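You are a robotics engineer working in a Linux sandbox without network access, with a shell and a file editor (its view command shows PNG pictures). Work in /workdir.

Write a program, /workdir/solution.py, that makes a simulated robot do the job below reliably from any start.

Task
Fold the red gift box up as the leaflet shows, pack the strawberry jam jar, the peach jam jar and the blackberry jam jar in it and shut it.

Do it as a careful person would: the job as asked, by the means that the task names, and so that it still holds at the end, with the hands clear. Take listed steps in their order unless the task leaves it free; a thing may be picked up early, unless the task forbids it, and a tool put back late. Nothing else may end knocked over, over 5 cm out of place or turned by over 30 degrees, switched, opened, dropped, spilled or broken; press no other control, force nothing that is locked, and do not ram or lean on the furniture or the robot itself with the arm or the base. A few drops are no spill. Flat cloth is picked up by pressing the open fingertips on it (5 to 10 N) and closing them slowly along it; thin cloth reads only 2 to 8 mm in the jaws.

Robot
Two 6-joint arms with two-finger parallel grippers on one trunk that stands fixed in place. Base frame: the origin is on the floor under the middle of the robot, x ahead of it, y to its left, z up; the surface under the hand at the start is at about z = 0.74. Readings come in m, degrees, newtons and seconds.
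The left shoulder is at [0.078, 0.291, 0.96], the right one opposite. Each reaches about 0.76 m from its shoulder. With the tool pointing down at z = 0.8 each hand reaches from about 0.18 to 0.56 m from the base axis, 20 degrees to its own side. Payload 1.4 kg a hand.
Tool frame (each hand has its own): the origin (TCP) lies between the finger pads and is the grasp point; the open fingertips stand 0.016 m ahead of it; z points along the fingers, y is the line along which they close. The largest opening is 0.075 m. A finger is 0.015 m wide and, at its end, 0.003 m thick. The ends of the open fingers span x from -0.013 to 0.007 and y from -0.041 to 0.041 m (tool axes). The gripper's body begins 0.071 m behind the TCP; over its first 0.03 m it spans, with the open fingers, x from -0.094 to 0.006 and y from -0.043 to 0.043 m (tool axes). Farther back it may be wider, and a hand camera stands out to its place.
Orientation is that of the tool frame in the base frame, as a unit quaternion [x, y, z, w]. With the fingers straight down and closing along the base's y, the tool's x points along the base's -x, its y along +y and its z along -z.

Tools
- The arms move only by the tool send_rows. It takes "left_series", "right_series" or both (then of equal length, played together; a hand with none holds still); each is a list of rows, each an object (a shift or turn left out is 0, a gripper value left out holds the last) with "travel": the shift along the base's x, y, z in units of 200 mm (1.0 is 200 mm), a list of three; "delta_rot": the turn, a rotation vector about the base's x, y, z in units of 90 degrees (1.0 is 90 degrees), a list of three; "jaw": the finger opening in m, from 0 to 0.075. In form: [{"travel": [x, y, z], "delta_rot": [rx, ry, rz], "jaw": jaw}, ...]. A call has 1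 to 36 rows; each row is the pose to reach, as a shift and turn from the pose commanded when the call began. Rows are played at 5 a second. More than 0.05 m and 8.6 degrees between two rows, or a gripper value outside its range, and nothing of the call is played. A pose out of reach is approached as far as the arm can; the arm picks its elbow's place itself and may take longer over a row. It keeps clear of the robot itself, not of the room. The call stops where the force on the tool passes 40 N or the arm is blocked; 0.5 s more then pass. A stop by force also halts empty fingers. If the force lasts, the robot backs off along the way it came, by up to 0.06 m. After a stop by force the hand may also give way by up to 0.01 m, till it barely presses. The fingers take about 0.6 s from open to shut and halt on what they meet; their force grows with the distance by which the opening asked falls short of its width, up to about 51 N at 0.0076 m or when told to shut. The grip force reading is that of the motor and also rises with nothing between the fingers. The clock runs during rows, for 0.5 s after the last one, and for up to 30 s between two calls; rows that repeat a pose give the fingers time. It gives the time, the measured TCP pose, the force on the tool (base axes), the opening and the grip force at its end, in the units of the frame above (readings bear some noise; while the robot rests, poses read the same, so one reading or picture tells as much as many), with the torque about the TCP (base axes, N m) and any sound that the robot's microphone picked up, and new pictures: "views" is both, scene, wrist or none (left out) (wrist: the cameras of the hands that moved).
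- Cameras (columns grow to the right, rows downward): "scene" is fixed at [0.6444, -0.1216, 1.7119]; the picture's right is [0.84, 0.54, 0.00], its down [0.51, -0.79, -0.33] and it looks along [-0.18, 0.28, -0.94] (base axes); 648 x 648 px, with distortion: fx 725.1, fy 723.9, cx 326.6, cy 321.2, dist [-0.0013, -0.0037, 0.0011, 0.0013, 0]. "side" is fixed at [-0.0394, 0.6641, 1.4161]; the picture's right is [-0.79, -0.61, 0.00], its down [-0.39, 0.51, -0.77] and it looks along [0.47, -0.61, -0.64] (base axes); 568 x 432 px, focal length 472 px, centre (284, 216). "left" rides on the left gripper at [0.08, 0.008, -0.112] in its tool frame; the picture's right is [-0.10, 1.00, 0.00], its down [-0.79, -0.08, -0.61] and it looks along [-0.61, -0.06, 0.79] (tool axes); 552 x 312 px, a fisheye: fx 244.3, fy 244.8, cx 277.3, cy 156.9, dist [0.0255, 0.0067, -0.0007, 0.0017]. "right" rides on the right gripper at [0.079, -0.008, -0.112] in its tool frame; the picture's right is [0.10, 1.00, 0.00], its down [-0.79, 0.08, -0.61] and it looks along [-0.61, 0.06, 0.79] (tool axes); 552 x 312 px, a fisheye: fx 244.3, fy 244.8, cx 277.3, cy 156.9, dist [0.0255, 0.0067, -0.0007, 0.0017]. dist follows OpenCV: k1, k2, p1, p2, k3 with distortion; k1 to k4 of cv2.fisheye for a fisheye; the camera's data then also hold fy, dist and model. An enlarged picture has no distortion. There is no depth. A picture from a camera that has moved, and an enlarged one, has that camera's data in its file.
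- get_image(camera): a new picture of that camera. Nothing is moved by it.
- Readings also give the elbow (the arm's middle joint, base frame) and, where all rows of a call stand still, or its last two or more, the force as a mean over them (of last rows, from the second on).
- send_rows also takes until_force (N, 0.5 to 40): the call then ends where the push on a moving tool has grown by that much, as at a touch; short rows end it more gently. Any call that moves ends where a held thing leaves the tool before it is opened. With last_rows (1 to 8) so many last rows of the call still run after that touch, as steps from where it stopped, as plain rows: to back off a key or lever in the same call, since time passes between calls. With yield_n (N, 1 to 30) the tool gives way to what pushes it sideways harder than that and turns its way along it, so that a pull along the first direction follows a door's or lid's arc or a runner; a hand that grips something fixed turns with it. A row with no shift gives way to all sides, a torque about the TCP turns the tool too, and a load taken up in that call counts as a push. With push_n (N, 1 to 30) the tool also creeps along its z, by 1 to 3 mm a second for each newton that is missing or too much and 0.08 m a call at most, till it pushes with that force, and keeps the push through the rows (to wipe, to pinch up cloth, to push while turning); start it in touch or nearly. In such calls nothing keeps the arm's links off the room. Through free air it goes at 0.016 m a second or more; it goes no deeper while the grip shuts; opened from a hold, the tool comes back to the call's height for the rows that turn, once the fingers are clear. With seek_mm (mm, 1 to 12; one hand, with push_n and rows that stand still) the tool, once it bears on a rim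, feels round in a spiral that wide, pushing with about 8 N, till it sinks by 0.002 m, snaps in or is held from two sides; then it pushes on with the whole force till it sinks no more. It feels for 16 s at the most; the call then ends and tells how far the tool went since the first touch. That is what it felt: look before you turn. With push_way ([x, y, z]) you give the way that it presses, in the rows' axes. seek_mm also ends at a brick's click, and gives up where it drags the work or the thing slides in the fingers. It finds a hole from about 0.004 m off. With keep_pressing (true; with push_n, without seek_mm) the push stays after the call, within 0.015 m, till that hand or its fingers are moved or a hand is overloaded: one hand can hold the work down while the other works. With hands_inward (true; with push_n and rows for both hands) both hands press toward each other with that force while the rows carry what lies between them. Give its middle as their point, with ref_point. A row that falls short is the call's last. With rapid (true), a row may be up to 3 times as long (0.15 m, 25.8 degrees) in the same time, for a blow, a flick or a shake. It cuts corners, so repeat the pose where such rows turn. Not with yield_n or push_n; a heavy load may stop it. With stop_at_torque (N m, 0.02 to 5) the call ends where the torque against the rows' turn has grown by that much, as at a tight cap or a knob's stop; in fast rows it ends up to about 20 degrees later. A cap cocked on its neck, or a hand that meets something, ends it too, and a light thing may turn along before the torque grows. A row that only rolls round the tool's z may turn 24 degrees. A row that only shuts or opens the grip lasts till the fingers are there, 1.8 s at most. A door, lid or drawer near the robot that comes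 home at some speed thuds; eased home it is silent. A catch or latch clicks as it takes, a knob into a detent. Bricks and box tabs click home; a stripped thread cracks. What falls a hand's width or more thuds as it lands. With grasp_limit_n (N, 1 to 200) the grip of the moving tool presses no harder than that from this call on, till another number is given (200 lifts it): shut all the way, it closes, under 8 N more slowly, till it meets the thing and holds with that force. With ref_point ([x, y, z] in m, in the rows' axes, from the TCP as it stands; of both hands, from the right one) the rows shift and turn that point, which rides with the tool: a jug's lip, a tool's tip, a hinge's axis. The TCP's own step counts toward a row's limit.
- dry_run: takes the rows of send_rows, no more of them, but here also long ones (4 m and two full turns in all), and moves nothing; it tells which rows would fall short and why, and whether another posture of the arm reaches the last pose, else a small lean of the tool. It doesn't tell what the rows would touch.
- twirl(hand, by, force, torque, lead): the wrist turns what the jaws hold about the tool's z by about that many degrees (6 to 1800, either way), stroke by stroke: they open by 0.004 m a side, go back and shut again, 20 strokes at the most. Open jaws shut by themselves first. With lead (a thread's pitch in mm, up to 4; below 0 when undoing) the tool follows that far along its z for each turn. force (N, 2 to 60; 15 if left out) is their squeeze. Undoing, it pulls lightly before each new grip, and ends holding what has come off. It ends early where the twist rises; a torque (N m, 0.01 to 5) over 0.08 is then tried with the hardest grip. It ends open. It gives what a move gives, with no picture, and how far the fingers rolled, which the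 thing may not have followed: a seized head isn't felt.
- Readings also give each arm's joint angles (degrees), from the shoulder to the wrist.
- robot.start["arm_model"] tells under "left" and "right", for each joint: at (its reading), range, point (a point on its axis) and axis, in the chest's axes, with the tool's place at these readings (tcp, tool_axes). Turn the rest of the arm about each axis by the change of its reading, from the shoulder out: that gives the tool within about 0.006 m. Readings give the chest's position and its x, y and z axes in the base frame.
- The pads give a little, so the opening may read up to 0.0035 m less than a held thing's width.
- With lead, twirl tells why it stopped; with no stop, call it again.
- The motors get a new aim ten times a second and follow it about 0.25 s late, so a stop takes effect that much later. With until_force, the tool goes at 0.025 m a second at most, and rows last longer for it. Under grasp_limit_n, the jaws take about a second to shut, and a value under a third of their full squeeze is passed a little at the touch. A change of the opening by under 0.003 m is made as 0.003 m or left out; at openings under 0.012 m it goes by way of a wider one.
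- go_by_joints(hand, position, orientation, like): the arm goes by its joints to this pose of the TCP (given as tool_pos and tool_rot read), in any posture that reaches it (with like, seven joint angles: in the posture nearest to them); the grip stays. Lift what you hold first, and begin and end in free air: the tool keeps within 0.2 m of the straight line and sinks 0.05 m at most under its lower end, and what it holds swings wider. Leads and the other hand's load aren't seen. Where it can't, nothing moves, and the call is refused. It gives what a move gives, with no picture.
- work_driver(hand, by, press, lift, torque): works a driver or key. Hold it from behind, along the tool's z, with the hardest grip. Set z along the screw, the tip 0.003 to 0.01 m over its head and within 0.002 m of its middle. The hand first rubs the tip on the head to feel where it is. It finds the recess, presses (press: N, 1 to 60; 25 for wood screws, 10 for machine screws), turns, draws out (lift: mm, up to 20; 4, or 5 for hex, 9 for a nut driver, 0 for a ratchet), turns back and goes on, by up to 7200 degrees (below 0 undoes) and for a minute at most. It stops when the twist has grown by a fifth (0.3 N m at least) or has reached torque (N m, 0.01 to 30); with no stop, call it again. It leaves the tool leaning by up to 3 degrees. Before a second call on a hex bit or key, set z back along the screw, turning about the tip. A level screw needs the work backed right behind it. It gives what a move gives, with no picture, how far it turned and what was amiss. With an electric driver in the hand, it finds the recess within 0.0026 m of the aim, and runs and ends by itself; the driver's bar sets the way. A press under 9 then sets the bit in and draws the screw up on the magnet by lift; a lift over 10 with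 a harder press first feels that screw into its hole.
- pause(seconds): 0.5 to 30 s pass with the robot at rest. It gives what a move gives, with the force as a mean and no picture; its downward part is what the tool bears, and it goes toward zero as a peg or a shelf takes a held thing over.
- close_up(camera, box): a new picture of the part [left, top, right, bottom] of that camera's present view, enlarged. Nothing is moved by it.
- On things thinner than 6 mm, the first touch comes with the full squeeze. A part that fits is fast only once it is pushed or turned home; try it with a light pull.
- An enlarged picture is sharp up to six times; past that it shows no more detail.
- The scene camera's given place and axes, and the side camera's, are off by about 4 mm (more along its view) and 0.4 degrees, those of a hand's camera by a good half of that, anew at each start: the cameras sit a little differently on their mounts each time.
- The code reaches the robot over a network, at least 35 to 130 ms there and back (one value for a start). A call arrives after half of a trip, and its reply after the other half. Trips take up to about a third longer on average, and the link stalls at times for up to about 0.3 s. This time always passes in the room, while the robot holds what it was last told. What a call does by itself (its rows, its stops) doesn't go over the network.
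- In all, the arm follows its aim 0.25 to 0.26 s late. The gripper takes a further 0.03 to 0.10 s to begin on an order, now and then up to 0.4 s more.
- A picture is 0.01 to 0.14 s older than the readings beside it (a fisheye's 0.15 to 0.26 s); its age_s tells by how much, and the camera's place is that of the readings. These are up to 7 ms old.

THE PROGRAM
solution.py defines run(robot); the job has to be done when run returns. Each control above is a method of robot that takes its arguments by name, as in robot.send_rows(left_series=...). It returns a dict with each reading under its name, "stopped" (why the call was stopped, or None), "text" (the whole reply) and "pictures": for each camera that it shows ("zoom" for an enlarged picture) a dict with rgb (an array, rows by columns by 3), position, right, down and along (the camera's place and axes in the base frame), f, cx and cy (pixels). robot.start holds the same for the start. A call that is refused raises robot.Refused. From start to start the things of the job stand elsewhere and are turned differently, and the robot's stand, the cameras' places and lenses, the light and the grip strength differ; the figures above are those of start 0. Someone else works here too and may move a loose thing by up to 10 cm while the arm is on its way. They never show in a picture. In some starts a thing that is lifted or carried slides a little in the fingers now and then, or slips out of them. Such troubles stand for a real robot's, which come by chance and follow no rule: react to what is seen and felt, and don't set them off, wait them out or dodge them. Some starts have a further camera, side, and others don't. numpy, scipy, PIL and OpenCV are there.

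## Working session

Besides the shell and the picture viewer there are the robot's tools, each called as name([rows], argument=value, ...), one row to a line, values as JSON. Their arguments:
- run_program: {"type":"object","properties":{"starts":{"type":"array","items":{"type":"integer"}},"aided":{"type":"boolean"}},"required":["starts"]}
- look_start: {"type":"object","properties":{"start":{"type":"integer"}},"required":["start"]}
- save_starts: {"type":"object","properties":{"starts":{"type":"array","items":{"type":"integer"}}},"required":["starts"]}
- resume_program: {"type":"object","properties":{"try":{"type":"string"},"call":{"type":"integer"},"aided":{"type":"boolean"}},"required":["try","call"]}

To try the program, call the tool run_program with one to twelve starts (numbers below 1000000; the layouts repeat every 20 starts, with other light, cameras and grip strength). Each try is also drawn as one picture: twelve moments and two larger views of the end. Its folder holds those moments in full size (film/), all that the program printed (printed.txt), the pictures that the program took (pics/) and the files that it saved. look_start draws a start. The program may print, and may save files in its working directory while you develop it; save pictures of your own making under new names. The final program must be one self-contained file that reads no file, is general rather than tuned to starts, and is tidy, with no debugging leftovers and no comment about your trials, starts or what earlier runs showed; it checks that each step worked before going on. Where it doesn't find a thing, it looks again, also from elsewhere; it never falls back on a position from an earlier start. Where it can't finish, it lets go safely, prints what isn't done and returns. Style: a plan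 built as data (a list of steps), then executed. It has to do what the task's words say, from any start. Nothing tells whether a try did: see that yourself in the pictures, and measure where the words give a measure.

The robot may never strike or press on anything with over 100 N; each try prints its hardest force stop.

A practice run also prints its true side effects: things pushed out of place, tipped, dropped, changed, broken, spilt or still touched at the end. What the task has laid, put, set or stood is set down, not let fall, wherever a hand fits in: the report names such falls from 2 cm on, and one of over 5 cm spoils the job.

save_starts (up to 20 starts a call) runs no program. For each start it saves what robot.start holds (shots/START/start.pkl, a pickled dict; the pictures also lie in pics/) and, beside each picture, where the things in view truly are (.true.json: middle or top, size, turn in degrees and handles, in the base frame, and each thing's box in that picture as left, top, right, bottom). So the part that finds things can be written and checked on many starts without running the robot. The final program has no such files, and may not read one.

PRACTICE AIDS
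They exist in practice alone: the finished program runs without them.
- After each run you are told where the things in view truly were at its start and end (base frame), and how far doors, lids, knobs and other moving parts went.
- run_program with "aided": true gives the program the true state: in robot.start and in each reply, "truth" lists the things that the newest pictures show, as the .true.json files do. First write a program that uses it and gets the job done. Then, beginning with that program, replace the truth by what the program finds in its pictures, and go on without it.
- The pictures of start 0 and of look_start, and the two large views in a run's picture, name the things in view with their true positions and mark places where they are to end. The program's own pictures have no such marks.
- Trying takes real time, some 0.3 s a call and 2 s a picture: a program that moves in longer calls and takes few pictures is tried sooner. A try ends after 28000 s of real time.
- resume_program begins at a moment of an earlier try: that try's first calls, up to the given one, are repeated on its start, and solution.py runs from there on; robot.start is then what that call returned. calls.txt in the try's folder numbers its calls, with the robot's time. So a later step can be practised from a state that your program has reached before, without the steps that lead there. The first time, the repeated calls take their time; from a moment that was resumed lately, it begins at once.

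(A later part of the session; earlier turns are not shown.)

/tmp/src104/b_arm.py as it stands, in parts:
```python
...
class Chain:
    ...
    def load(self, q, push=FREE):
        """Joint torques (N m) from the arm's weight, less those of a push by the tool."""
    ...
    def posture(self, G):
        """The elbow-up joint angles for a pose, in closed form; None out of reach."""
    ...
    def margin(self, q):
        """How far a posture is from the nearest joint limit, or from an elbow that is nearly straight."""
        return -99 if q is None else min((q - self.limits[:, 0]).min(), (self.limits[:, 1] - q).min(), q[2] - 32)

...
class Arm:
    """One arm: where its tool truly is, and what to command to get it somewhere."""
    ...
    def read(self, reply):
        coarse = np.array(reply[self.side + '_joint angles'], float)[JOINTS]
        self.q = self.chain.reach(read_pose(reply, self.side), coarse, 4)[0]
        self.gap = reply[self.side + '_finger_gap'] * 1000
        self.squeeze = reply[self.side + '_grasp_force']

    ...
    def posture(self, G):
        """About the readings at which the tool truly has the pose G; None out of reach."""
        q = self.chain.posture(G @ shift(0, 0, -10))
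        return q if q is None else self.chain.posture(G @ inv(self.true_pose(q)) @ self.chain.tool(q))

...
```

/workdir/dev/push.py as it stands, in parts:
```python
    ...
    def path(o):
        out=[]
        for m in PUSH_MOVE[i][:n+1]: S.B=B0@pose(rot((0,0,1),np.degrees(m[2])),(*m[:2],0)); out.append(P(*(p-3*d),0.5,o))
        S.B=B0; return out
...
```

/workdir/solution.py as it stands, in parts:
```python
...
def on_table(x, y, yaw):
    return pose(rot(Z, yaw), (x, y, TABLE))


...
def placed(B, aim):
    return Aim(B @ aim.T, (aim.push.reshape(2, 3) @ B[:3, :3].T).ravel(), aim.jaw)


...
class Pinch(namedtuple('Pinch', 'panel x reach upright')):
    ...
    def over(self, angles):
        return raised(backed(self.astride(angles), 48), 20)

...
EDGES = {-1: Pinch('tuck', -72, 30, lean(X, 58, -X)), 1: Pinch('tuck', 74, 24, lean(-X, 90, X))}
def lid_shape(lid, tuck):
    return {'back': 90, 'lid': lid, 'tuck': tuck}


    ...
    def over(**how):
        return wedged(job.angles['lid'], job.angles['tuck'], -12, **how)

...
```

View /tmp/v324.png

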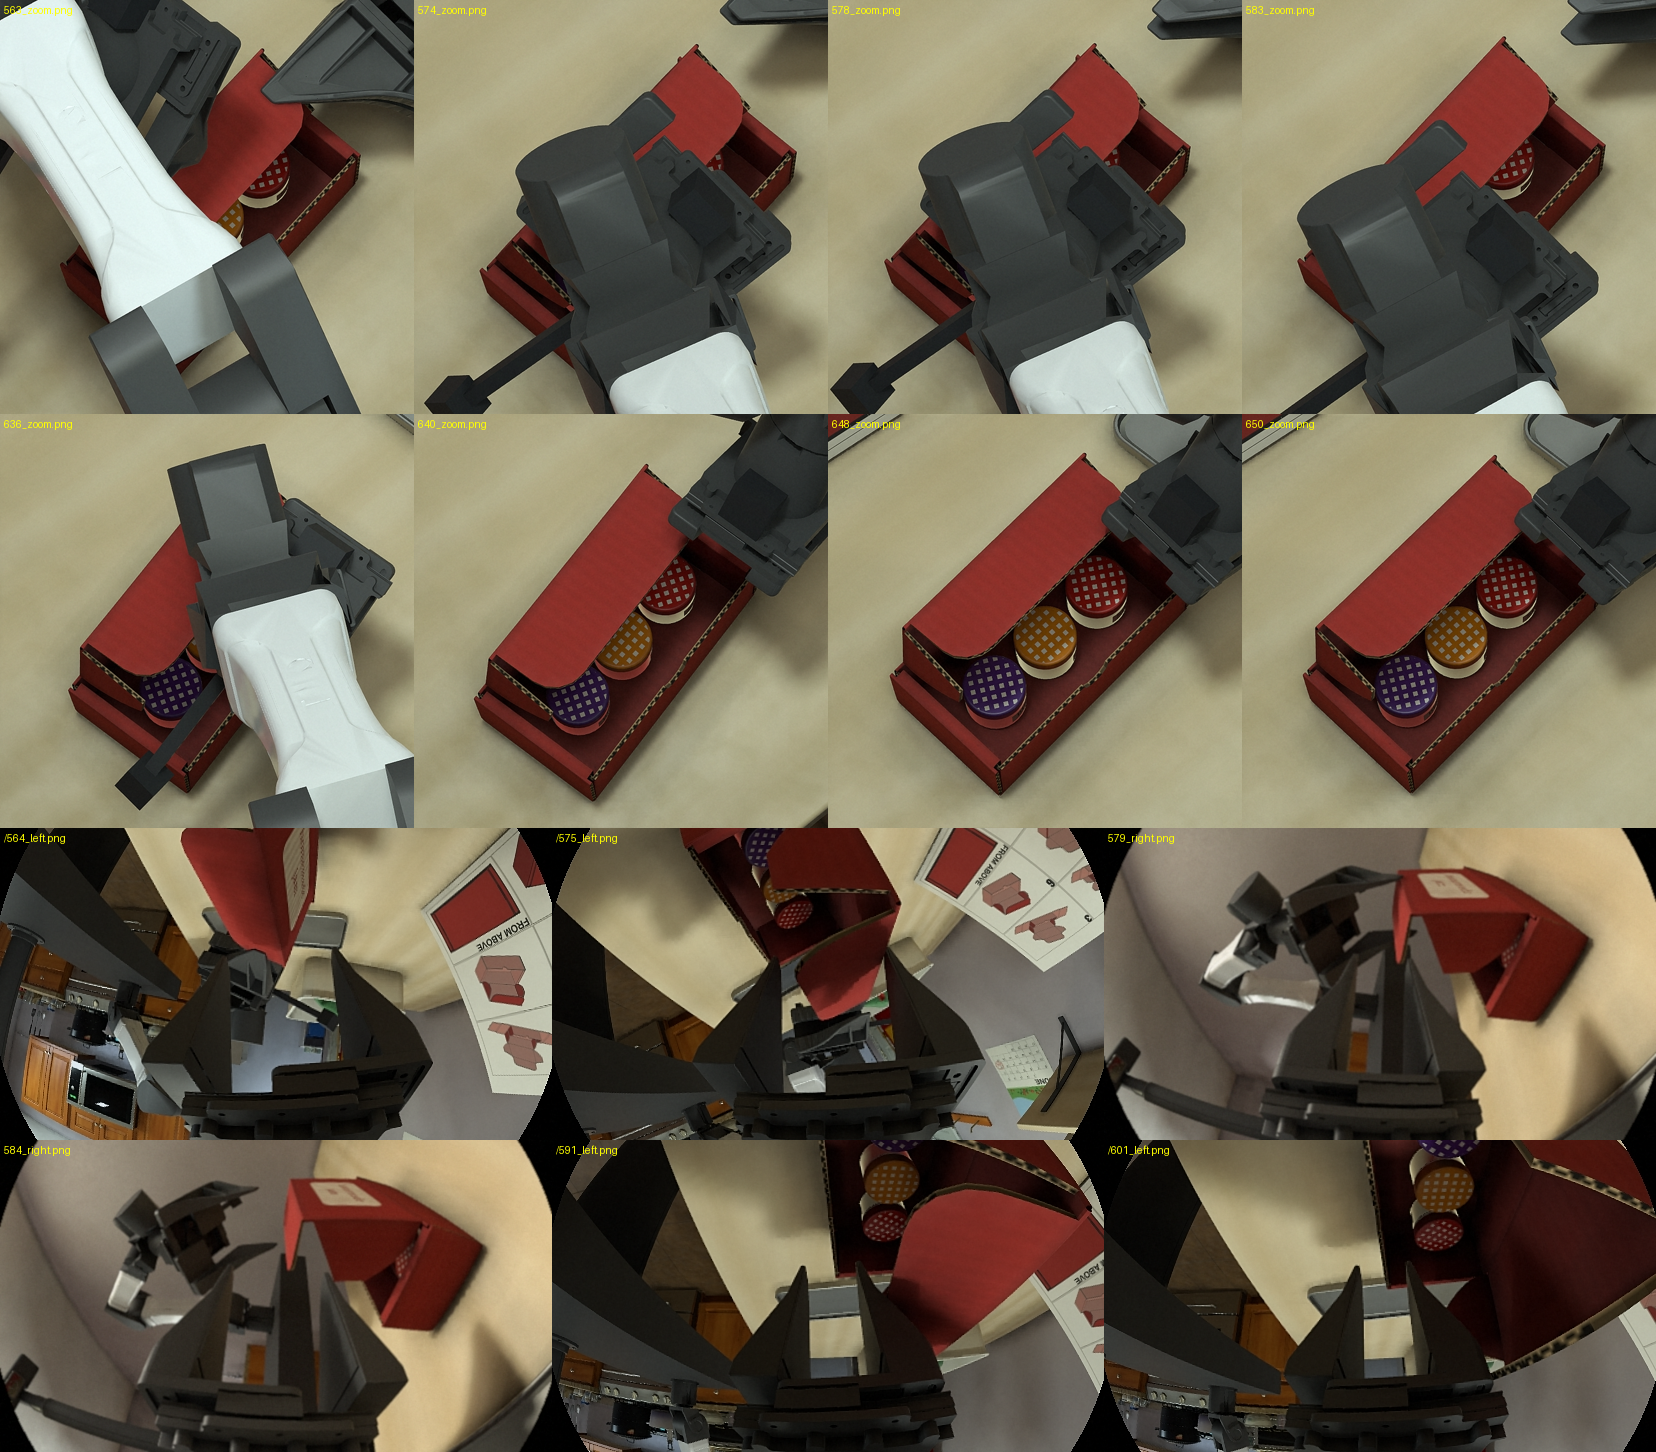

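```bash
cd /workdir; cat dev/mk.sh dev/x5.py; cat src/h_survey.py | head -90; cat src/f_room.py; sed -n 1,28p src/d_vision.py; cat dev/x2.py | head -40
```

```text
cd /workdir; cat src/[a-y]_*.py dev/aid.py dev/$1.py > solution.py
STOP[:]=[1]
def run(robot):
    go(Job(Spy(robot)))
# ---------------------------------------------------------------- getting ready

def survey(job):
    """Clear the view, find the blank and the jars, and map the table."""
    first = job.view('scene')
    sights = [(first, job.arms_in(first))]
    job.rig.swing({hand: [arm.chain.posture(parking(hand).T)] for hand, arm in job.arms.items()}, OPEN)
    job.B, job.scene_fix = None, np.eye(4)
    job.look()
    zoom = job.close_up(surface(FLAT, job.B))
    T, agreeing = locate_camera(zoom, job.B, (12, 6, 3, 3), [4, 4, 8, 0.4, 0.4, 0.4])
    expect(agreeing > 80, 'the blank does not have the shape in the leaflet')
    job.scene_fix = T @ inv(zoom.T)
    for name in LID_HUES:
        job.look_for_jar(name)
    view = job.view('scene')
    sights.append((view, job.arms_in(view)))
    blank = widened(view.draw(frames(FLAT, job.B)) != 0, 3)
    job.room.survey([(view, widened(arms, 24) | blank) for view, arms in sights])
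    for hand in HANDS:
        job.park(hand)


def viewpoints(job, hand, count):
    """Postures, as unlike each other as may be, from which a hand's camera sees most of the blank."""
    arm, space, lens = job.arms[hand], Space(job, hand), View(job.robot.start['pictures'][hand])
    card = surface(FLAT, job.B)[::20]
    middle = (card.mean(0) + [380, 230 if hand == 'left' else 50, TABLE]) / 2
    found = []
    for u in np.random.default_rng(0).uniform(-1, 1, (300, 6)):
        aim = at(middle + u[:3] * [90, 90, 22] + 98 * Z, lean(heading(180 * u[3]), 55 * abs(u[4]),
                                                            heading(180 + 100 * u[5])), jaw=OPEN)
        pixels = lens.project(card, aim.T @ arm.mount) / lens.size
        in_sight = (abs(pixels - [0.5, 0.33]) < [0.43, 0.31]).all(1).mean() > 0.5
        if in_sight and job.ease(hand, [aim]) > 12 and space.clearance(arm.posture(aim.T), OPEN) > 28:
            found.append(arm.posture(aim.T))
    expect(len(found) >= count, f'the {hand} camera cannot be brought over the blank')
    scaled = np.array(found) * [2, 2, 2, 1, 1, 0.6]
    chosen = [norm(scaled - scaled.mean(0), axis=1).argmin()]
    while len(chosen) < count:
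        chosen.append(cdist(scaled, scaled[chosen]).min(1).argmax())
    tour = [arm.q]
    while chosen:
        chosen.sort(key=lambda k: abs(found[k] - tour[-1]).max())
        tour.append(found[chosen.pop(0)])
    return tour[1:]


def calibrate(job, hand):
    """Learn where an arm truly is, from how its camera sees the blank."""
    arm, sightings, B = job.arms[hand], [], job.B
    for q in viewpoints(job, hand, 8):
        job.rig.swing({hand: Space(job, hand).route(arm.row.q, q, OPEN)}, rest=3)
        view = job.view(hand)
        for reaches in ((30, 20, 12, 6, 3, 3), (3, 2)):
            view.T, agreeing = locate_camera(view, B, reaches, [10, 10, 10, 3.5, 3.5, 3.5])
        if agreeing > 50:
            sightings.append((arm.q, arm.row.way, view.T))
    job.park(hand)
    job.look()
    expect(apart(B, job.B)[0] < 2 and apart(B, job.B)[1] < 1, 'the blank was moved meanwhile')
    expect(len(sightings) >= 5, f'the {hand} camera hardly saw the blank')

    def misses(errors):
        cameras = [(arm.camera(q, way, errors=errors), T) for q, way, T in sightings]
        return np.hstack([np.r_[C[:3, 3] - T[:3, 3], 2 * turn_of(C[:3, :3] @ T[:3, :3].T)] for C, T in cameras])
    rough = solve_robustly(misses, ERROR_MEAN, 20.0, ERROR_SPREAD * 20, ERROR_MEAN, rounds=2)[0]
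    errors, miss, _ = solve_robustly(misses, rough, 0.7, ERROR_SPREAD, ERROR_MEAN)
    expect(np.median(abs(miss)) < 0.9, f'the pictures of the {hand} camera disagree')
    arm.errors = errors


# ---------------------------------------------------------------- turning the blank

def turned(v, angle):
    c, s = cos(angle), sin(angle)
    return np.stack([v[..., 0] * c - v[..., 1] * s, v[..., 0] * s + v[..., 1] * c], -1)


def slide(spot, way, step=15, count=12):
    """The places (x, y, yaw) that the blank goes through while it is pushed square on at a spot of its edge."""
    middle, gyration = np.array([0, 45]), 135
    lever = spot - middle
    spin = (lever[0] * way[1] - lever[1] * way[0]) / gyration ** 2
    scale = step / norm(way + spin * turned(lever, 90))
    yaws = np.degrees(spin * scale * np.arange(count + 1))
    steps = turned((way - spin * turned(middle, 90)) * scale, (yaws[1:] + yaws[:-1]) / 2)
    return np.c_[np.vstack([(0, 0), steps.cumsum(0)]), yaws]


# ---------------------------------------------------------------- the room

class Room:
    """The table's front edge, the loose jars, and how far each spot is from something low or tall."""
    CELL = 5
    XS, YS = np.arange(100, 860, CELL), np.arange(-700, 800, CELL)
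    LOW, TALL = TABLE + 14, TABLE + 230

    def __init__(self):
        self.edge, self.jars = 0.0, {}
        self.taken = self.low = np.zeros((len(self.XS), len(self.YS)), bool)
        self.measure()

    def survey(self, sights):
        """Map what shows in some view and is bare table in none; the tray is what lies under the jars.

        Each sight is a view and its pixels that tell nothing.
        """
        bare = seen = np.zeros(self.taken.shape, bool)
        for view, hidden in sights:
            buff, (warm, yellow) = is_buff(view.rgb) & ~hidden, hues(view.rgb)
            warm, yellow, green = (c / np.median(c[buff]) for c in (warm + 1, yellow, view.rgb[..., 1]))
            plain = buff & (abs(warm - 1) < 0.085) & (yellow > 0.62) & (green > 0.5)
            bare, seen = (old | (view.from_above(image, self.XS, self.YS, TABLE) > 0.5)
                          for old, image in ((bare, plain), (seen, ~hidden)))
        ahead = abs(self.YS - 50) < 400
        share = bare[:, ahead].sum(1) / (seen[:, ahead].sum(1) + 5)
        self.edge = self.XS[np.argmax(share > 0.6)]
        over_table = (self.XS[:, None] > self.edge + 10) & (bare.sum(0) > 2)
        taken = cv2.morphologyEx((seen & ~bare & over_table).astype('u1'), cv2.MORPH_CLOSE, np.ones((5, 5)))
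        cells = np.stack(np.meshgrid(self.XS, self.YS, indexing='ij'), -1)
        from_jars = np.min([norm(cells - jar[:2], axis=2) for jar in self.jars.values()], axis=0)
        self.taken = (cv2.morphologyEx(taken, cv2.MORPH_OPEN, np.ones((4, 4))) > 0) | (from_jars < 52)
        self.low = from_jars < 115
        self.measure()

    def measure(self):
        self.spaces = [np.minimum(cv2.distanceTransform((~(self.taken & kind)).astype('u1'), cv2.DIST_L2, 5), 99)
                       * self.CELL for kind in (self.low, ~self.low)]

    def clearance(self, points):
        """Each point's distance from the things on the table."""
        i, j = (np.clip(np.round((points[..., k] - axis[0]) / self.CELL), 0, len(axis) - 1).astype(int)
                for k, axis in enumerate((self.XS, self.YS)))
        things = [(space[i, j], top) for space, top in zip(self.spaces, (self.LOW, self.TALL))]
        things += [(norm(points[..., :2] - top[:2], axis=-1) - JAR_WIDTH / 2, top[2]) for top in self.jars.values()]
        return np.min([np.hypot(np.maximum(beside, 0), np.maximum(points[..., 2] - top, 0))
                       for beside, top in things], axis=0)


class Space:
    """What one arm has to keep clear of."""

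    def __init__(self, job, hand):
        self.job, self.arm, other = job, job.arms[hand], job.arms[OTHER[hand]]
        box = np.zeros((1, 3)) if job.B is None else surface(job.angles, job.B)
        self.obstacles = list(zip(map(cKDTree, (*other.body(other.q, other.gap), box)), (18, 18 + LINK_RADIUS, CARD / 2)))

    def from_other_arm(self, q, gap):
        return min(tree.query(points)[0].min() - radius - thickness
                   for points, radius in zip(self.arm.body(q, gap), (0, LINK_RADIUS))
                   for tree, thickness in self.obstacles[:2])

    def clearance(self, q, gap):
        hand, links = self.arm.body(q, gap)
        found = [hand[:, 2].min() - TABLE, self.arm.chain.from_trunk(q, gap) + 8]
        for points, radius in ((hand, 0), (links, LINK_RADIUS)):
            found.append(self.job.room.clearance(points).min() - radius)
            for tree, thickness in self.obstacles:
                near = tree.query(points, distance_upper_bound=radius + thickness + 30)[0].min()
                found.append(near - radius - thickness)
        return min(found)

    def route(self, start, goal, gap):
        """Postures that lead from start to goal, with straight joint moves between them."""
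        chain, stops = self.arm.chain, [start, goal]
        for q in (start, goal):
            T = chain.tool(q)
            level = (T[:3, 3] - chain.points[0]) * [1, 1, 0]
            upright = pose(lean(X, 0, -level), T[:3, 3])
            home, inward = np.array([330, chain.points[0, 1] * 1.25, 1000]) - T[:3, 3], 0.3 * Z - unit(level)
            for back, move, straighten in ((45, 0 * Z, 0), (0, 50 * Z, 0), (50, 60 * Z, 0), (110, 20 * Z, 0),
                                           (0, 130 * Z, 0.3), (40, 170 * Z, 0.6), (0, home, 0), (0, home, 1),
                                           (0, 80 * inward, 0), (0, 150 * inward, 0.5)):
                stops.append(chain.posture(shift(move) @ blend(T, upright, straighten) @ shift(0, 0, -back)))
        for t, up in product((0.3, 0.7), (0, 70)):
            stops.append(chain.posture(shift(0, 0, up) @ blend(chain.tool(start), chain.tool(goal), t)))
        stops = np.array(stops[:2] + [q for q in stops[2:] if chain.margin(q) > 3])
        at_ends = np.array([self.clearance(q, gap) for q in (start, goal)]) - 2
        weight = np.array([8, 8, 6, 4, 4, 1.5])     # about how many mm the hand goes for a degree of each joint

        def is_free(a, b, slack):
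            way = np.linspace(a, b, int(norm((b - a) * weight) / 18) + 2)
            needed = np.minimum(14, (at_ends + 0.12 * cdist(way * weight, stops[:2] * weight)).min(1)) - slack
            return all(self.clearance(way[k], gap) > needed[k] for k in np.argsort(np.arange(len(way)) % 4))
        for slack in (0, 4, 9, 13):
            costs, free = cdist(stops, stops, 'chebyshev') + 10, set()
            while (before := dijkstra(costs, indices=0, return_predecessors=True)[1])[1] >= 0:
                path = [1]
                while path[0]:
                    path.insert(0, before[path[0]])
                for leg in zip(path, path[1:]):
                    if leg not in free and not is_free(*stops[list(leg)], slack):
                        costs[leg] = np.inf
                        break
                    free.add(leg)
                else:
                    return stops[path[1:]]
        raise Cramped(f'no free way for the {self.arm.side} arm')


# ---------------------------------------------------------------- pictures

def hues(rgb):
    """How much redder than green, and how much greener than blue."""
    r, g, b = np.moveaxis(rgb, -1, 0)
    return (r - g) / (r + g + 10), (g - b) / (g + b + 10)


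def is_red(rgb):
    warm, yellow = hues(rgb)
    return (warm > 0.27) & (yellow < 0.72 * warm) & (rgb[..., 0] > 22)


def is_buff(rgb):
    """The colour of the table, and of the card's cut edges."""
    warm, yellow = hues(rgb)
    return (warm < 0.22) & (yellow > 0.06) & (rgb[..., 1] > 30)


def widened(mask, pixels):
    return cv2.dilate(mask.astype('u1'), np.ones((2 * pixels + 1, 2 * pixels + 1))) > 0


def sample(image, pixels):
    pixels = np.asarray(pixels, 'f4')
    return cv2.remap(image.astype('f4'), pixels[..., 0], pixels[..., 1], cv2.INTER_LINEAR)


def run(robot):
    go(Job(Spy(robot)))
```

```bash
cd /workdir; cat > /tmp/reach.py <<'E'
import sys,pickle,glob; sys.path.insert(0,'/workdir')
from solution import *
st=pickle.load(open(sorted(glob.glob('/workdir/shots/*/start.pkl'))[4],'rb'))
arm=Arm(st,'right')
for place in ((420,130,-80),(420,160,-80),(400,145,-80),(454,124,-82)):
    B=on_table(*place); print(place)
    for lid,tuck in ((0,15),(10,60),(10,80),(10,98),(20,90),(20,100),(25,110),(30,120)):
        a=lid_shape(lid,tuck); out=[]
        for aim in (EDGES[1].over(a),EDGES[1].aim(a)):
            q=arm.posture(placed(B,aim).T); out.append(None if q is None else (round(arm.chain.margin(q)),q.round().tolist()))
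        print('  ',lid,tuck,out)
print(arm.chain.__dict__.keys())
E
python /tmp/reach.py; grep -n "def posture" -A25 src/b_arm.py;  grep -n "def hand_points" -A25 src/b_arm.py
```

```text
(420, 130, -80)
   0 15 [(7, [19.0, 45.0, 102.0, -59.0, 9.0, -13.0]), (13, [25.0, 50.0, 99.0, -60.0, 15.0, -14.0])]
   10 60 [(8, [20.0, 44.0, 120.0, -76.0, 10.0, -69.0]), (11, [27.0, 49.0, 116.0, -77.0, 17.0, -69.0])]
   10 80 [(8, [21.0, 49.0, 120.0, -80.0, 11.0, -89.0]), (7, [27.0, 54.0, 116.0, -81.0, 17.0, -89.0])]
   10 98 [(5, [20.0, 53.0, 118.0, -83.0, 10.0, -107.0]), (5, [27.0, 58.0, 113.0, -83.0, 17.0, -107.0])]
   20 90 [(2, [21.0, 53.0, 121.0, -86.0, 11.0, -109.0]), (2, [28.0, 58.0, 117.0, -86.0, 18.0, -109.0])]
   20 100 [(-1, [21.0, 56.0, 119.0, -87.0, 11.0, -119.0]), (-1, [27.0, 61.0, 114.0, -87.0, 17.0, -119.0])]
   25 110 [(-16, [21.0, 60.0, 117.0, -88.0, 11.0, -134.0]), (-16, [27.0, 65.0, 112.0, -88.0, 17.0, -134.0])]
   30 120 [(-31, [20.0, 63.0, 113.0, -89.0, 10.0, -149.0]), (-31, [27.0, 68.0, 108.0, -88.0, 17.0, -149.0])]
(420, 160, -80)
   0 15 [(10, [22.0, 47.0, 98.0, -57.0, 12.0, -14.0]), (16, [28.0, 52.0, 94.0, -58.0, 18.0, -14.0])]
   10 60 [(12, [24.0, 46.0, 116.0, -74.0, 14.0, -69.0]), (14, [31.0, 51.0, 112.0, -74.0, 21.0, -69.0])]
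   10 80 [(10, [24.0, 50.0, 117.0, -78.0, 14.0, -89.0]), (10, [31.0, 55.0, 112.0, -78.0, 21.0, -89.0])]
   10 98 [(8, [24.0, 54.0, 115.0, -80.0, 14.0, -107.0]), (8, [31.0, 59.0, 109.0, -80.0, 21.0, -107.0])]
   20 90 [(4, [25.0, 54.0, 118.0, -84.0, 15.0, -109.0]), (5, [31.0, 59.0, 113.0, -83.0, 21.0, -109.0])]
   20 100 [(-1, [25.0, 57.0, 116.0, -84.0, 15.0, -119.0]), (-1, [31.0, 62.0, 110.0, -84.0, 21.0, -119.0])]
   25 110 [(-16, [25.0, 61.0, 114.0, -86.0, 15.0, -134.0]), (-16, [31.0, 66.0, 108.0, -85.0, 21.0, -134.0])]
   30 120 [(-31, [24.0, 64.0, 110.0, -86.0, 14.0, -149.0]), (-31, [31.0, 69.0, 104.0, -85.0, 21.0, -149.0])]
(400, 145, -80)
   0 15 [(10, [22.0, 43.0, 106.0, -61.0, 12.0, -14.0]), (15, [27.0, 48.0, 102.0, -62.0, 17.0, -14.0])]
   10 60 [(10, [23.0, 43.0, 123.0, -78.0, 13.0, -69.0]), (9, [30.0, 48.0, 119.0, -79.0, 20.0, -69.0])]
   10 80 [(6, [24.0, 47.0, 123.0, -82.0, 14.0, -89.0]), (5, [30.0, 53.0, 119.0, -83.0, 20.0, -89.0])]
   10 98 [(3, [24.0, 52.0, 121.0, -85.0, 14.0, -107.0]), (3, [30.0, 57.0, 116.0, -85.0, 20.0, -107.0])]
   20 90 [(-1, [24.0, 52.0, 125.0, -89.0, 14.0, -109.0]), (0, [31.0, 58.0, 119.0, -88.0, 21.0, -109.0])]
   20 100 [(-1, [24.0, 55.0, 123.0, -89.0, 14.0, -119.0]), (-1, [31.0, 60.0, 117.0, -89.0, 21.0, -119.0])]
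   25 110 [(-16, [24.0, 59.0, 120.0, -91.0, 14.0, -134.0]), (-16, [31.0, 64.0, 114.0, -90.0, 21.0, -134.0])]
   30 120 [(-31, [24.0, 63.0, 117.0, -91.0, 14.0, -149.0]), (-31, [30.0, 67.0, 111.0, -90.0, 20.0, -149.0])]
(454, 124, -82)
   0 15 [(7, [17.0, 48.0, 95.0, -55.0, 9.0, -14.0]), (13, [23.0, 53.0, 92.0, -56.0, 15.0, -14.0])]
   10 60 [(8, [18.0, 47.0, 114.0, -72.0, 10.0, -69.0]), (15, [25.0, 52.0, 110.0, -73.0, 17.0, -69.0])]
   10 80 [(9, [19.0, 51.0, 114.0, -76.0, 11.0, -89.0]), (11, [25.0, 56.0, 110.0, -77.0, 17.0, -89.0])]
   10 98 [(8, [19.0, 55.0, 112.0, -79.0, 10.0, -107.0]), (9, [25.0, 60.0, 107.0, -79.0, 17.0, -107.0])]
   20 90 [(6, [19.0, 55.0, 116.0, -82.0, 11.0, -109.0]), (6, [25.0, 60.0, 111.0, -82.0, 17.0, -109.0])]
   20 100 [(-1, [19.0, 58.0, 114.0, -83.0, 11.0, -119.0]), (-1, [25.0, 62.0, 109.0, -83.0, 17.0, -119.0])]
   25 110 [(-16, [19.0, 61.0, 111.0, -84.0, 11.0, -134.0]), (-16, [25.0, 66.0, 106.0, -84.0, 17.0, -134.0])]
   30 120 [(-31, [19.0, 65.0, 108.0, -84.0, 10.0, -149.0]), (-31, [25.0, 70.0, 102.0, -83.0, 17.0, -149.0])]
dict_keys(['q0', 'limits', 'points', 'axes', 'T0'])
108:    def posture(self, G):
109-        """The elbow-up joint angles for a pose, in closed form; None out of reach."""
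110-        P, A = self.points, self.axes
111-        out0 = np.cross(A[1], Z)
112-        out0 *= np.sign(out0 @ (P[3] - P[0]))
113-        across0, z0, z = np.cross(Z, out0), self.T0[:3, 2], G[:3, 2]
114-        wrist0 = P[5] + A[5] * ((P[4] - P[5]) @ A[5])
115-        wrist = apply(G @ inv(self.T0), wrist0)
116-        out = unit((wrist - P[0]) * [1, 1, 0])
117-
118-        def plane(v, way):
119-            return complex(v @ way, -v[2])
120-        upper, fore, last = (plane(v, out0) for v in (P[2] - P[1], P[3] - P[2], wrist0 - P[3]))
121-        hand = plane(z, out) / (abs(plane(z, out)) + 1e-12) * abs(last)
122-        span = plane(wrist - P[0], out) - plane(P[1] - P[0], out0) - hand
123-        k = (abs(upper) ** 2 + abs(span) ** 2 - abs(fore) ** 2) / (2 * abs(upper) * abs(span))
124-        if abs(k) >= 1:
125-            return None
126-        elbow = span / abs(span) * abs(upper) * np.exp(-1j * np.arccos(k))
127-        t = np.angle([elbow / upper, (span - elbow) / fore, hand / last])
128-        change = np.degrees([np.arctan2(out @ across0, out @ out0), t[0], t[1] - t[0], t[2] - t[1],
129-                             np.arcsin(z0 @ across0) - np.arcsin(np.clip(z @ np.cross(Z, out), -1, 1)), 0])
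130-        sign = np.sign((A * [Z, across0, across0, across0, np.cross(across0, wrist0 - P[3]), z0]).sum(1))
131-        change *= sign
132-        rest = self.tool(self.q0 + change)[:3, :3].T @ G[:3, :3]
133-        change[5] = sign[5] * np.degrees(np.arctan2(rest[1, 0], rest[0, 0]))
--
190:    def posture(self, G):
191-        """About the readings at which the tool truly has the pose G; None out of reach."""
192-        q = self.chain.posture(G @ shift(0, 0, -10))
193-        return q if q is None else self.chain.posture(G @ inv(self.true_pose(q)) @ self.chain.tool(q))
194-
195-    def solve(self, G, q, way=0.0, push=FREE):
196-        """The readings near q at which the tool truly has the pose G."""
197-        for _ in range(3):
198-            q, miss = self.chain.reach(G @ inv(self.true_pose(q, way, push)) @ self.chain.tool(q), q)
199-        if miss > 3:
200-            raise Cramped(f'out of the {self.side} arm\'s reach')
201-        return q
202-
203-    def give(self, q, push):
204-        """How far the soft joints have to be commanded beyond q for a push."""
205-        if not push.any():
206-            return np.zeros(6)
207-        T, J = self.chain.jacobian(q)
208-        give = np.degrees(J.T @ push / STIFFNESS)
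209-        return give * min(1, MOST_GIVE / (apart(T, self.chain.tool(q + give))[0] + 1e-9))
210-
211-    def make_row(self, q, way, push, jaw):
212-        """Command beyond q by what joint friction and the wanted push take up, as far as the robot allows."""
213-        load, give = self.chain.load(q, push), self.give(q, push)
214-        asked = q + way * (FRICTION + GEAR_FRICTION * abs(load)) - DROOP * load + self.bias
215-        while norm(give) > 1 and self.chain.from_trunk(asked + give, jaw) < 2:
36:def hand_points(gap):
37-    """Points on the surface of a hand, in its tool frame."""
38-    parts = []
39-    for s in (-1, 1):
40-        for z, y, back in (((16, -15, -32, -50, -68), (0, 0, 2, 4, 4), (-6, -38, -55, -94, -94)),
41-                           ((16, -10, -32, -50, -68), (2.5, 7, 18, 27, 27), (-6, -32, -55, -94, -94))):
42-            for t in (0, 0.33, 0.67, 1):
43-                parts.append(np.c_[6 + t * (np.array(back) - 6), s * (gap / 2 + np.array(y)), z])
44-    rack = max(44, 65 - gap / 2)
45-    for z, front, back, y in ((-64, 6, -94, 44), (-86, 6, -94, 44), (-68, -5, -85, rack), (-86, -5, -85, rack)):
46-        parts.append([(front, y, z), (front, -y, z), (back, -y, z), (back, y, z), (front, y, z)])
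47-    parts += [[(-44 + 29 * cos(a), 29 * sin(a), z) for z in (-86, -200)] for a in range(0, 360, 60)]
48-    parts.append([(-15, 0, -123), (75, 0, -123)])
49-    parts += [[(85 + x, y, -121 + z) for y in (-19, 19)] for x, z in ((15, 0), (-15, 0), (0, 15), (0, -15))]
50-    return np.vstack([polyline(part, 13) for part in parts])
51-
52-
53-class Chain:
54-    """The kinematics of one arm, as its motors read."""
55-
56-    def __init__(self, start, side):
57-        model = start['arm_model'][side]
58-        chest = pose(np.array(start['chest axes']).T, np.multiply(start['chest position'], 1000))
59-        self.q0 = np.array(model['at'])[JOINTS]
60-        self.limits = np.array(model['range'])[JOINTS]
61-        self.points = apply(chest, np.array(model['point'])[JOINTS] * 1000)
```

```bash
cd /workdir; cat dev/lidstat2.py | head -50; python dev/lidstat2.py 2>&1 | tail -45; grep -n "STIFFNESS\b\|MOST_GIVE\|^FRICTION" src/b_arm.py | head -5; cat dev/aid.py | head -120
```

```text
import glob,re,sys
rows=[]
for d in sorted(sum((glob.glob(f'/workdir/runs/{r}_start*') for r in sys.argv[1:]),[])):
    try: t=open(d+'/log.txt').read()
    except: continue
    if '## 8 tuck' not in t: continue
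    t=t[t.index('## 8 tuck'):]; place=t.split('\n')[0][20:]; t=t[:t.index('MARK')] if 'MARK' in t else t
    lid=tuck=None; out=[]; stop=''; go=False; prev=''
    for l in t.split('\n'):
        m=re.search(r'lid=(-?\d+)',l); lid=m[1] if m else lid
        m=re.search(r'tuck=(-?\d+)',l); tuck=m[1] if m else tuck
        if '!!' in l and go: stop+=re.search(r'row \d+',l)[0]; continue
        if go and ' l(' in l: rows.append((int(lid)-int(tuck),d[-3:],before,stop.ljust(7),lid+'/'+tuck,re.search(r' l\(.*g[\d.]+',l)[0],place)); break
        if 'shut_lid/let_go' in l: go=True; before=lid+'/'+tuck+' '+prev
        if ' l(' in l: prev=re.search(r' l\(.*g[\d.]+',l)[0].ljust(32)
for r in sorted(rows): print(*r[1:])
4:STIFFNESS = np.array([80, 80, 80, 10, 10, 10.0])      # of the joints, N m per radian
7:FRICTION = np.array([0.31, 0.1, 0.1, 0.6, 0.54, 0.6])
22:MOST_GIVE = 78      # commanded much farther beyond what it presses on, an arm counts as blocked
208:        give = np.degrees(J.T @ push / STIFFNESS)
209:        return give * min(1, MOST_GIVE / (apart(T, self.chain.tool(q + give))[0] + 1e-9))
# ---- development harness: truth instead of pictures, a log of every call, saved states for resuming
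import pickle, os, sys, inspect
TN={'front wall':'front','back wall':'back','lid':'lid','tuck flap':'tuck'}
for e,w in (('L','left'),('R','right')):
    TN.update({f'{w} front ear':'front ear'+e,f'{w} back ear':'back ear'+e,f'{w} lid wing':'wing'+e,f'{w} outer wall':'outer'+e,f'{w} wall top':'top'+e,f'{w} inner wall':'inner'+e})
class Spy:
    def __init__(s,robot):
        s.r=robot; s.start=robot.start; s.Refused=robot.Refused; s.n=0; s.ang={}; s.B=None; s.jars={}; s.z=(0,0); s.clock=0; s.job=None; s.log=open('log.txt','w'); s.shown={}; s.k=0; s.step=0; s.D=None; s.fresh={}; s.see(robot.start)
    def see(s,r):
        s.clock=r.get('clock',s.clock)
        for t in r.get('truth',[]):
            n=t['name']
            if n=='red gift box': s.B0=on_table(t['centre'][0]*1e3,t['centre'][1]*1e3,t['yaw']); s.B=None if s.D is None else s.D@s.B0; s.z=(t['centre'][2]*1e3-741,t['tilt'])
            elif n[13:] in TN: s.ang[TN[n[13:]]]=t['now']; s.fresh[TN[n[13:]]]=s.n
            elif 'jam' in n and s.D is not None: s.jars[n.split()[0]]=(apply(s.D,np.array(t['centre'])*1e3+JAR_HEIGHT/2*Z),t['tilt'])
    def __getattr__(s,name):
        f=getattr(s.r,name)
        def call(**k):
            r=f(**k); s.n+=1; s.see(r); s.last=r
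            odd={x:r[x] for x in r if not x.startswith(('left_','right_','chest','arm_m')) and x not in ('text','clock','pictures','truth','stops so far') and 'joints allow' not in x and r[x]}
            if odd: s.say('   !!',str(odd)[:230])
            return r
        return call
    def say(s,*a): print(*a,file=s.log,flush=True)
    def report(s,hands):
        if any(f.function=='calibrate' for f in inspect.stack(0)): return
        job=s.job; st=[f for f in inspect.stack(0)[2:] if f.function not in ('move','play','<module>','run','main','_run_code','_run_module_as_main','swing','grip','perform','_perform','work_through','go')]
        name='/'.join(f.function for f in st[:2][::-1]); i=lambda v:','.join('%.0f'%x for x in v); out=[f'{s.n} {s.clock:.0f}s {name}']
        B=s.B if s.B is not None else job.B
        if B is not None and job.B is not None:
            for h in hands:
                a=job.arms[h]; out.append(f"{h[0]}({i(apply(inv(B)@a.now,TIP))}) e({i(B[:3,:3].T@(apply(a.now,TIP)-apply(a.aim,TIP)))}) g{a.gap:.1f}"+(f" S{s.last[h+'_grasp_force']:.0f}" if a.gap>a.row.jaw+2 else '')+(f" r({i(B[:3,:3].T@w)})" if abs(w:=turn_of(a.now[:3,:3]@a.aim[:3,:3].T)).max()>2.5 else ''))
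            for k,v in s.ang.items():
                if abs(v-s.shown.get(k,0))>0.9: out.append(f'{k.replace(" ","")}={v:.0f}'); s.shown[k]=v
            d=np.r_[place_of(inv(job.B)@B),s.z]
            if abs(d).max()>1.6: out.append('box '+i(d))
            for k,(p,t) in s.jars.items():
                if norm(p-s.shown.get(k,p))>1.5: out.append(f'{k[:5]}({i(apply(inv(B),p))})t{t}')
                if k not in s.shown or norm(p-s.shown[k])>1.5: s.shown[k]=p
        s.say(*out)
def spy_on(job):
    spy=job.robot; spy.job=job
_play=Rig.play
def play(self,plans,*a,**k):
    try: return _play(self,plans,*a,**k)
    finally: self.robot.report(list(plans))
Rig.play=play
SAVE=True
_Job=Job.__init__
def job_init(s,robot): _Job(s,robot); getattr(robot,"r",robot).job=s
Job.__init__=job_init
_Fit=Fit.__init__
def fit_init(self,views,place,angles,doubts,former): self.given=(place,dict(angles),doubts,former); _Fit(self,views,place,angles,doubts,former); Fit.last=self
Fit.__init__=fit_init
_look=Job.look
def look(job):
    spy=job.robot; n=spy.n
    try: _look(job)
    finally:
        F=Fit.last
        if spy.D is None and job.B is not None: spy.D=job.B@inv(spy.B0); spy.B=job.B
        if spy.B is not None:
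            e=place_of(inv(spy.B)@F.B); bad={k:v-spy.ang.get(k,0) for k,v in F.angles.items() if spy.fresh.get(k,0)>n and abs(v-spy.ang.get(k,0))>(12 if k[:3] in ('top','inn') and 'top'+k[-1] in F.angles else 6)}
            odd=bad or abs(e).max()>3 or F.share<.64 or spy.n-n>2
            if odd: spy.say('   LOOK',spy.n,e.round(1),'%.2f'%F.share,*[f'{k}:{spy.ang.get(k,0):.0f}{v:+.0f}' for k,v in bad.items()],'calls',spy.n-n)
            if SAVE and (odd or len(job.angles)>2): pickle.dump(dict(views=[({**v.picture,'rgb':cv2.imencode('.jpg',v.picture['rgb'],[cv2.IMWRITE_JPEG_QUALITY,97,cv2.IMWRITE_JPEG_SAMPLING_FACTOR,cv2.IMWRITE_JPEG_SAMPLING_FACTOR_444])[1]},v.T) for v in F.views],guess=F.given,masks=[np.packbits(v.evidence!=0) for v in F.views],B=spy.B,ang=dict(spy.ang),fresh=[k for k in spy.ang if spy.fresh.get(k,0)>n],jars=dict(spy.jars),step=spy.step),open('look%03d.pkl'%spy.n,'wb'))
Job.look=look
_find_lid=find_lid
def find_lid(view,name,around,reach):
    p=_find_lid(view,name,around,reach); spy=SPY[0]
    if name in spy.jars: spy.say('   LID',name,reach,view.picture.get('model'),None if p is None else (p-spy.jars[name][0]).round(1))
    return p
SPY=[None]; STOP=[]
class Halt(BaseException): pass
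_perform=perform
def perform(job,step):
    spy=job.robot; spy.job=job; SPY[0]=spy
    if any(w in step.what if isinstance(w,str) else w==spy.step for w in STOP): raise Halt
    spy.say('##',spy.step,step.what,job.B is not None and place_of(job.B).round())
    def action(*a):
        try: step.action(*a)
        except Trouble as t:
            import traceback; where='/'.join(f'{f.name}' for f in traceback.extract_tb(t.__traceback__)[1:]); spy.say('TROUBLE',t,where); snap(job,'trouble'); raise
    _perform(job,step._replace(action=action))
    if not is_finished(job,step): spy.say('UNFINISHED',{k:round(v) for k,v in job.angles.items()})
    if spy.step>0 or 'left' in step.what: mark(job)
def go(job,first=0):
    try:
        for k in range(first,len(PLAN)):
            job.robot.step=k
            if left:=work_through(job,PLAN[k]): job.robot.say('GIVE UP'); return give_up(job,left[:1])
        job.robot.say('FINISHED'); print('finished')
    except Halt: pass
    finally: snap(job,'end',half=130)
def snap(job,name,camera='scene',half=190):
    spy=job.robot; spy.k+=1; v=View(spy.get_image(camera=camera)['pictures'][camera]); rgb=v.picture['rgb']
    if half and job.B is not None:
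        u=v.project(apply(job.B,[[0,20,50]]))[0]; w=half*v.picture['f']/norm(v.T[:3,3]-job.B[:3,3]); size=np.array(rgb.shape[1::-1])-1
        rgb=spy.close_up(camera=camera,box=[int(x) for x in (*np.clip(u-w,0,size),*np.clip(u+w,0,size))])['pictures']['zoom']['rgb']
    cv2.imwrite(f'p{spy.n:03d}_{name}_{camera}.png',rgb[...,::-1])
def key(r): return '/workdir/dev/state/n%.1f_%.0f.pkl'%(r['clock'],sum(r['left_joint angles'])+sum(r['right_joint angles']))
def pack(x):
    if isinstance(x,tuple) and hasattr(x,'_fields'): return ('NT',type(x).__name__,[pack(v) for v in x])
    if isinstance(x,dict): return {k:pack(v) for k,v in x.items()}
    return [pack(v) for v in x] if isinstance(x,list) else x
def unpack(x):
    if isinstance(x,tuple) and len(x)==3 and isinstance(x[0],str) and x[0]=='NT': return globals()[x[1]](*list(map(unpack,x[2]))[:len(globals()[x[1]]._fields)])
    if isinstance(x,dict): return {k:unpack(v) for k,v in x.items()}
    return [unpack(v) for v in x] if isinstance(x,list) else x
def mark(job,name=''):
    spy=job.robot; r=spy.pause(seconds=0.5)
    arms={h:{**a.__dict__,'chain':a.chain.__dict__} for h,a in job.arms.items()}
    d=dict(job={k:v for k,v in job.__dict__.items() if k not in ('robot','rig','room','arms','so_far_so_good')},room=job.room.__dict__,arms=arms,rig={k:v for k,v in job.rig.__dict__.items() if k not in ('robot','arms')},spy={k:getattr(spy,k) for k in 'n ang B B0 D jars shown step'.split()})
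    pickle.dump(pack(d),open(key(r),'wb')); spy.say('MARK',name,spy.n,r['clock'])
def restore(robot,file=None):
    spy=Spy(robot); d=unpack(pickle.load(open(file or key(robot.start),'rb'))); spy.__dict__.update(d['spy'])
    spy.start=pickle.load(open('/workdir/shots/10/start.pkl','rb')); job=Job(spy); job.__dict__.update(d['job']); job.room.__dict__.update(d['room']); job.rig.__dict__.update(d['rig'])
    for h,a in job.arms.items():
        x=d['arms'][h]; a.chain.__dict__.update(x.pop('chain')); a.__dict__.update(x); a.__dict__.setdefault('squeeze',0)
    spy.job=job; SPY[0]=spy; job.so_far_so_good=lambda:True; return job
```

```bash
cd /workdir; python - <<'E'
import glob,re
rows=[]
for d in sorted(sum((glob.glob(f'/workdir/runs/{r}_start*') for r in ('093','095','098')),[])):
    try: t=open(d+'/log.txt').read()
    except: continue
    if '## 8 tuck' not in t: continue
    t=t[t.index('## 8 tuck'):]; t=t[:t.index('MARK')] if 'MARK' in t else t
    lid=tuck='?'; out=[]
    for l in t.split('\n'):
        m=re.search(r'lid=(-?\d+)',l); lid=m[1] if m else lid
        m=re.search(r'tuck=(-?\d+)',l); tuck=m[1] if m else tuck
        if 'stroke' in l:
            e=re.search(r' l\((.*?)\) e\((.*?)\)',l)
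            if e: out.append(f'{lid}/{tuck} e({e[2]})'.ljust(22))
        elif '!!' in l and 'left the tool' in l: out.append('!')
    rows.append((int(out[0].split('/')[0]) if out and out[0][0].isdigit() else 99,d[-3:],' '.join(out)))
for r in sorted(rows): print(*r[1:])
E
```

```text
225 29/135 e(-2,5,-3)      ! 64/122 e(-3,7,2)       64/122 e(-3,7,2)       81/98 e(-3,9,-5)       92/88 e(-3,9,-2)      
224 31/132 e(-2,2,-3)      63/123 e(-3,9,3)       82/97 e(-4,6,-5)       92/88 e(-4,6,-2)      
227 31/130 e(-1,2,-1)      ! 63/119 e(-1,8,3)       63/119 e(-1,8,3)       80/98 e(-2,7,-4)       92/88 e(-2,7,-2)      
229 33/130 e(-2,1,-2)      66/117 e(-2,7,2)       80/98 e(-3,8,-4)       92/88 e(-2,7,-3)      
232 33/129 e(-3,-1,-2)     ! 64/123 e(-1,5,3)       64/123 e(-1,5,3)       82/97 e(-3,3,-5)       92/88 e(-4,3,-2)      
230 35/129 e(-2,2,-2)      62/121 e(-1,10,4)      80/99 e(-1,9,-3)       92/88 e(-2,9,-2)      
200 
201 
203 !
204 !
205 
206 
207 !
208 
209 
210 
211 ! !
212 !
213 !
214 !
215 
216 !
217 !
218 !
219 !
220 
221 
222 !
223 !
228 ! 36/130 e(-2,0,-4)      36/130 e(-2,0,-4)      65/118 e(-3,7,3)       84/95 e(-5,2,-7)       92/88 e(-6,2,-3)      
231 ! 51/105 e(-4,-14,-6)    51/105 e(-4,-14,-6)    80/60 e(-2,-6,-6)      85/54 e(-7,0,-6)       86/44 e(-6,1,2)       
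233 ! 37/120 e(-0,-3,0)      37/120 e(-0,-3,0)      70/107 e(-0,-0,-0)     82/97 e(-4,3,-5)       92/88 e(-5,3,-4)      
234 ! ! ! 39/122 e(-1,-3,-2)     39/122 e(-1,-3,-2)     39/122 e(-1,-3,-2)     39/122 e(-1,-3,-2)     66/116 e(0,5,3)        84/96 e(-5,3,-6)       92/88 e(-5,3,-3)      
```

```bash
cd /workdir; for r in 104_start325 104_start327 104_start328 103_start316 ; do echo $r; tail -32 runs/$r/calls.txt | awk '{printf "%.1f%s ", $2-p, substr($4,1,1); p=$2}'; echo; done; echo 324; sed -n 500,545p runs/104_start324/calls.txt | awk '{printf "%s:%.1f%s ", $1,$2-p, substr($4,1,1); p=$2}'; echo; echo 300;  tail -150 runs/102_start300/calls.txt | head -70| awk '{printf "%s:%.1f%s ", $1,$2-p, substr($4,1,1); p=$2}'; echo; grep -A22 '## 8 tuck' runs/098_start229/log.txt; grep -n "adrift\|go_by" src/*.py | head
```

```text
104_start325
889.0s 1.5s 2.4s 0.0c 0.1g 1.5s 4.8s 1.6s 3.2s 0.0c 0.1g 8.3s 2.8s 0.1c 0.1g 2.4s 2.4s 2.0s 3.2s 3.8s 2.5s 2.4s 1.8s 2.8s 3.6s 3.0s 0.0c 0.1g 4.4s 8.1s 2.9s 0.1c 
104_start327
997.3c 0.1g 1.6s 4.9s 1.6s 3.2s 0.1c 0.1g 8.4s 2.8s 0.1c 0.1g 2.5s 2.4s 2.0s 3.1s 1.0s 4.1s 2.4s 2.4s 1.9s 2.8s 3.6s 0.9g 3.0s 0.1c 0.1g 4.3s 0.9g 7.8s 3.0s 0.1c 
104_start328
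889.9s 2.4s 0.2c 0.1g 1.5s 4.9s 1.6s 3.3s 0.1c 0.2g 8.3s 3.1s 0.1c 0.1g 2.5s 1.0s 2.5s 2.2s 3.8s 3.9s 2.4s 2.5s 1.9s 2.8s 3.7s 3.5s 0.1c 0.1g 4.5s 8.0s 3.6s 0.1c 
103_start316
957.7s 1.5s 2.7s 0.1c 0.3g 1.7s 5.0s 1.6s 3.3s 0.2c 0.2g 8.6s 2.9s 0.2c 0.1g 2.6s 2.5s 2.2s 3.3s 4.1s 2.4s 2.5s 1.9s 2.9s 3.7s 3.2s 0.1c 0.2g 4.1s 7.9s 3.9s 0.2c 
324
500:956.3s 501:2.4s 502:1.3s 503:2.8s 504:0.1c 505:0.1g 506:1.5s 507:4.8s 508:2.0s 509:3.2s 510:0.0c 511:0.1g 512:8.3s 513:2.8s 514:0.0c 515:0.1g 516:2.5s 517:2.4s 518:1.9s 519:3.3s 520:4.0s 521:1.9s 522:1.2s 523:1.6s 524:1.3s 525:0.1c 526:0.1g 527:1.8g 528:1.6s 529:0.0c 530:0.1g 531:2.0s 532:1.4s 533:1.4s 534:0.1c 535:0.1g 536:11.7s 537:3.0s 538:2.4g 539:3.2s 540:0.0c 541:0.1g 542:2.2s 543:1.0s 544:0.9s 545:1.6s 
300
426:822.3s 427:2.5s 428:1.5s 429:0.1c 430:0.1g 431:3.7s 432:0.1c 433:0.1g 434:2.2s 435:1.6s 436:2.4s 437:1.7s 438:7.2s 439:0.1c 440:0.2g 441:1.6s 442:4.8s 443:2.1s 444:3.2s 445:0.1c 446:0.2g 447:5.0s 448:0.1c 449:0.1g 450:2.0s 451:1.0s 452:1.6s 453:2.4s 454:1.6s 455:1.3s 456:1.6s 457:1.4s 458:2.4s 459:0.1c 460:0.1g 461:1.7s 462:4.8s 463:1.7s 464:3.2s 465:0.1c 466:0.1g 467:8.4s 468:2.9s 469:0.1c 470:0.1g 471:2.4s 472:2.5s 473:2.2s 474:3.0s 475:1.4s 476:2.0s 477:1.5s 478:0.0c 479:0.2g 480:2.1s 481:0.0c 482:0.1g 483:3.3s 484:1.0s 485:1.6s 486:2.6s 487:1.6s 488:3.5s 489:2.8s 490:0.1c 491:0.1g 492:2.5s 493:2.4s 494:2.0s 495:3.3s 
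## 8 tuck the lid in [405. 143. -82.]
508 979s shut_lid/bend_tuck r(58,4,140) e(-0,-3,-0) g2.2 S31 lid=12 tuck=95 peach(-0,-0,38)t0 black(-47,1,38)t0
509 981s approach/travel l(-4,27,176) e(2,-2,-0) g64.2
512 984s action/shut_lid l(5,20,140) e(-1,-1,-1) g64.2
513 987s action/shut_lid l(5,13,136) e(-1,4,0) g43.4 tuck=97 box -1,2,-0,0,0
514 989s shut_lid/let_go r(104,5,146) e(1,2,0) g13.9 back=91 box -0,4,-0,0,0 straw(47,1,38)t0 peach(-0,-1,38)t0 black(-48,0,38)t0
515 992s shut_lid/stroke l(4,0,103) e(-2,1,-2) g35.0 lid=33 tuck=130 box -0,4,-0,0,0
516 996s shut_lid/stroke l(3,-19,77) e(-2,7,2) g38.7 lid=66 tuck=117 box -0,3,-0,0,0
517 998s shut_lid/stroke l(3,-29,71) e(-3,8,-4) g56.1 lid=80 tuck=98 box -0,3,-0,0,0 straw(47,-0,38)t0
518 1001s shut_lid/stroke l(3,-29,71) e(-2,7,-3) g55.8 front=89 lid=92 tuck=88 box -0,3,-0,0,0
519 1003s action/shut_lid l(3,-22,67) e(-2,1,-2) g27.9 box -0,3,-0,0,0
520 1005s shut_lid/press_home l(3,-23,61) e(-2,2,-2) g28.2 box -0,3,-0,0,0
521 1009s stand_by/let_go l(6,-23,154) e(0,1,-1) g28.2 box -0,3,-0,0,0
522 1012s stand_by/travel l(-215,7,152) e(-1,-0,1) g28.2 box -0,3,-0,0,0
MARK  525 1014.1
## 9 take the hands away and check the box [407. 143. -81.]
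526 1018s park/travel l(-420,-113,229) e(-2,0,6) g28.2
528 1029s park/travel r(648,-282,224) e(1,-1,-0) g13.9
MARK  530 1030.1
FINISHED
src/e_rig.py:43:        self.adrift = set()     # the hands whose commanded pose is known only roughly
src/e_rig.py:72:            if hand in self.adrift:
src/e_rig.py:108:            arm.read(self.robot.go_by_joints(hand=hand, position=list(T[:3, 3] / 1000), like=list(like),
src/e_rig.py:110:            self.adrift.discard(hand)
src/e_rig.py:139:                self.adrift.add(hand)
```

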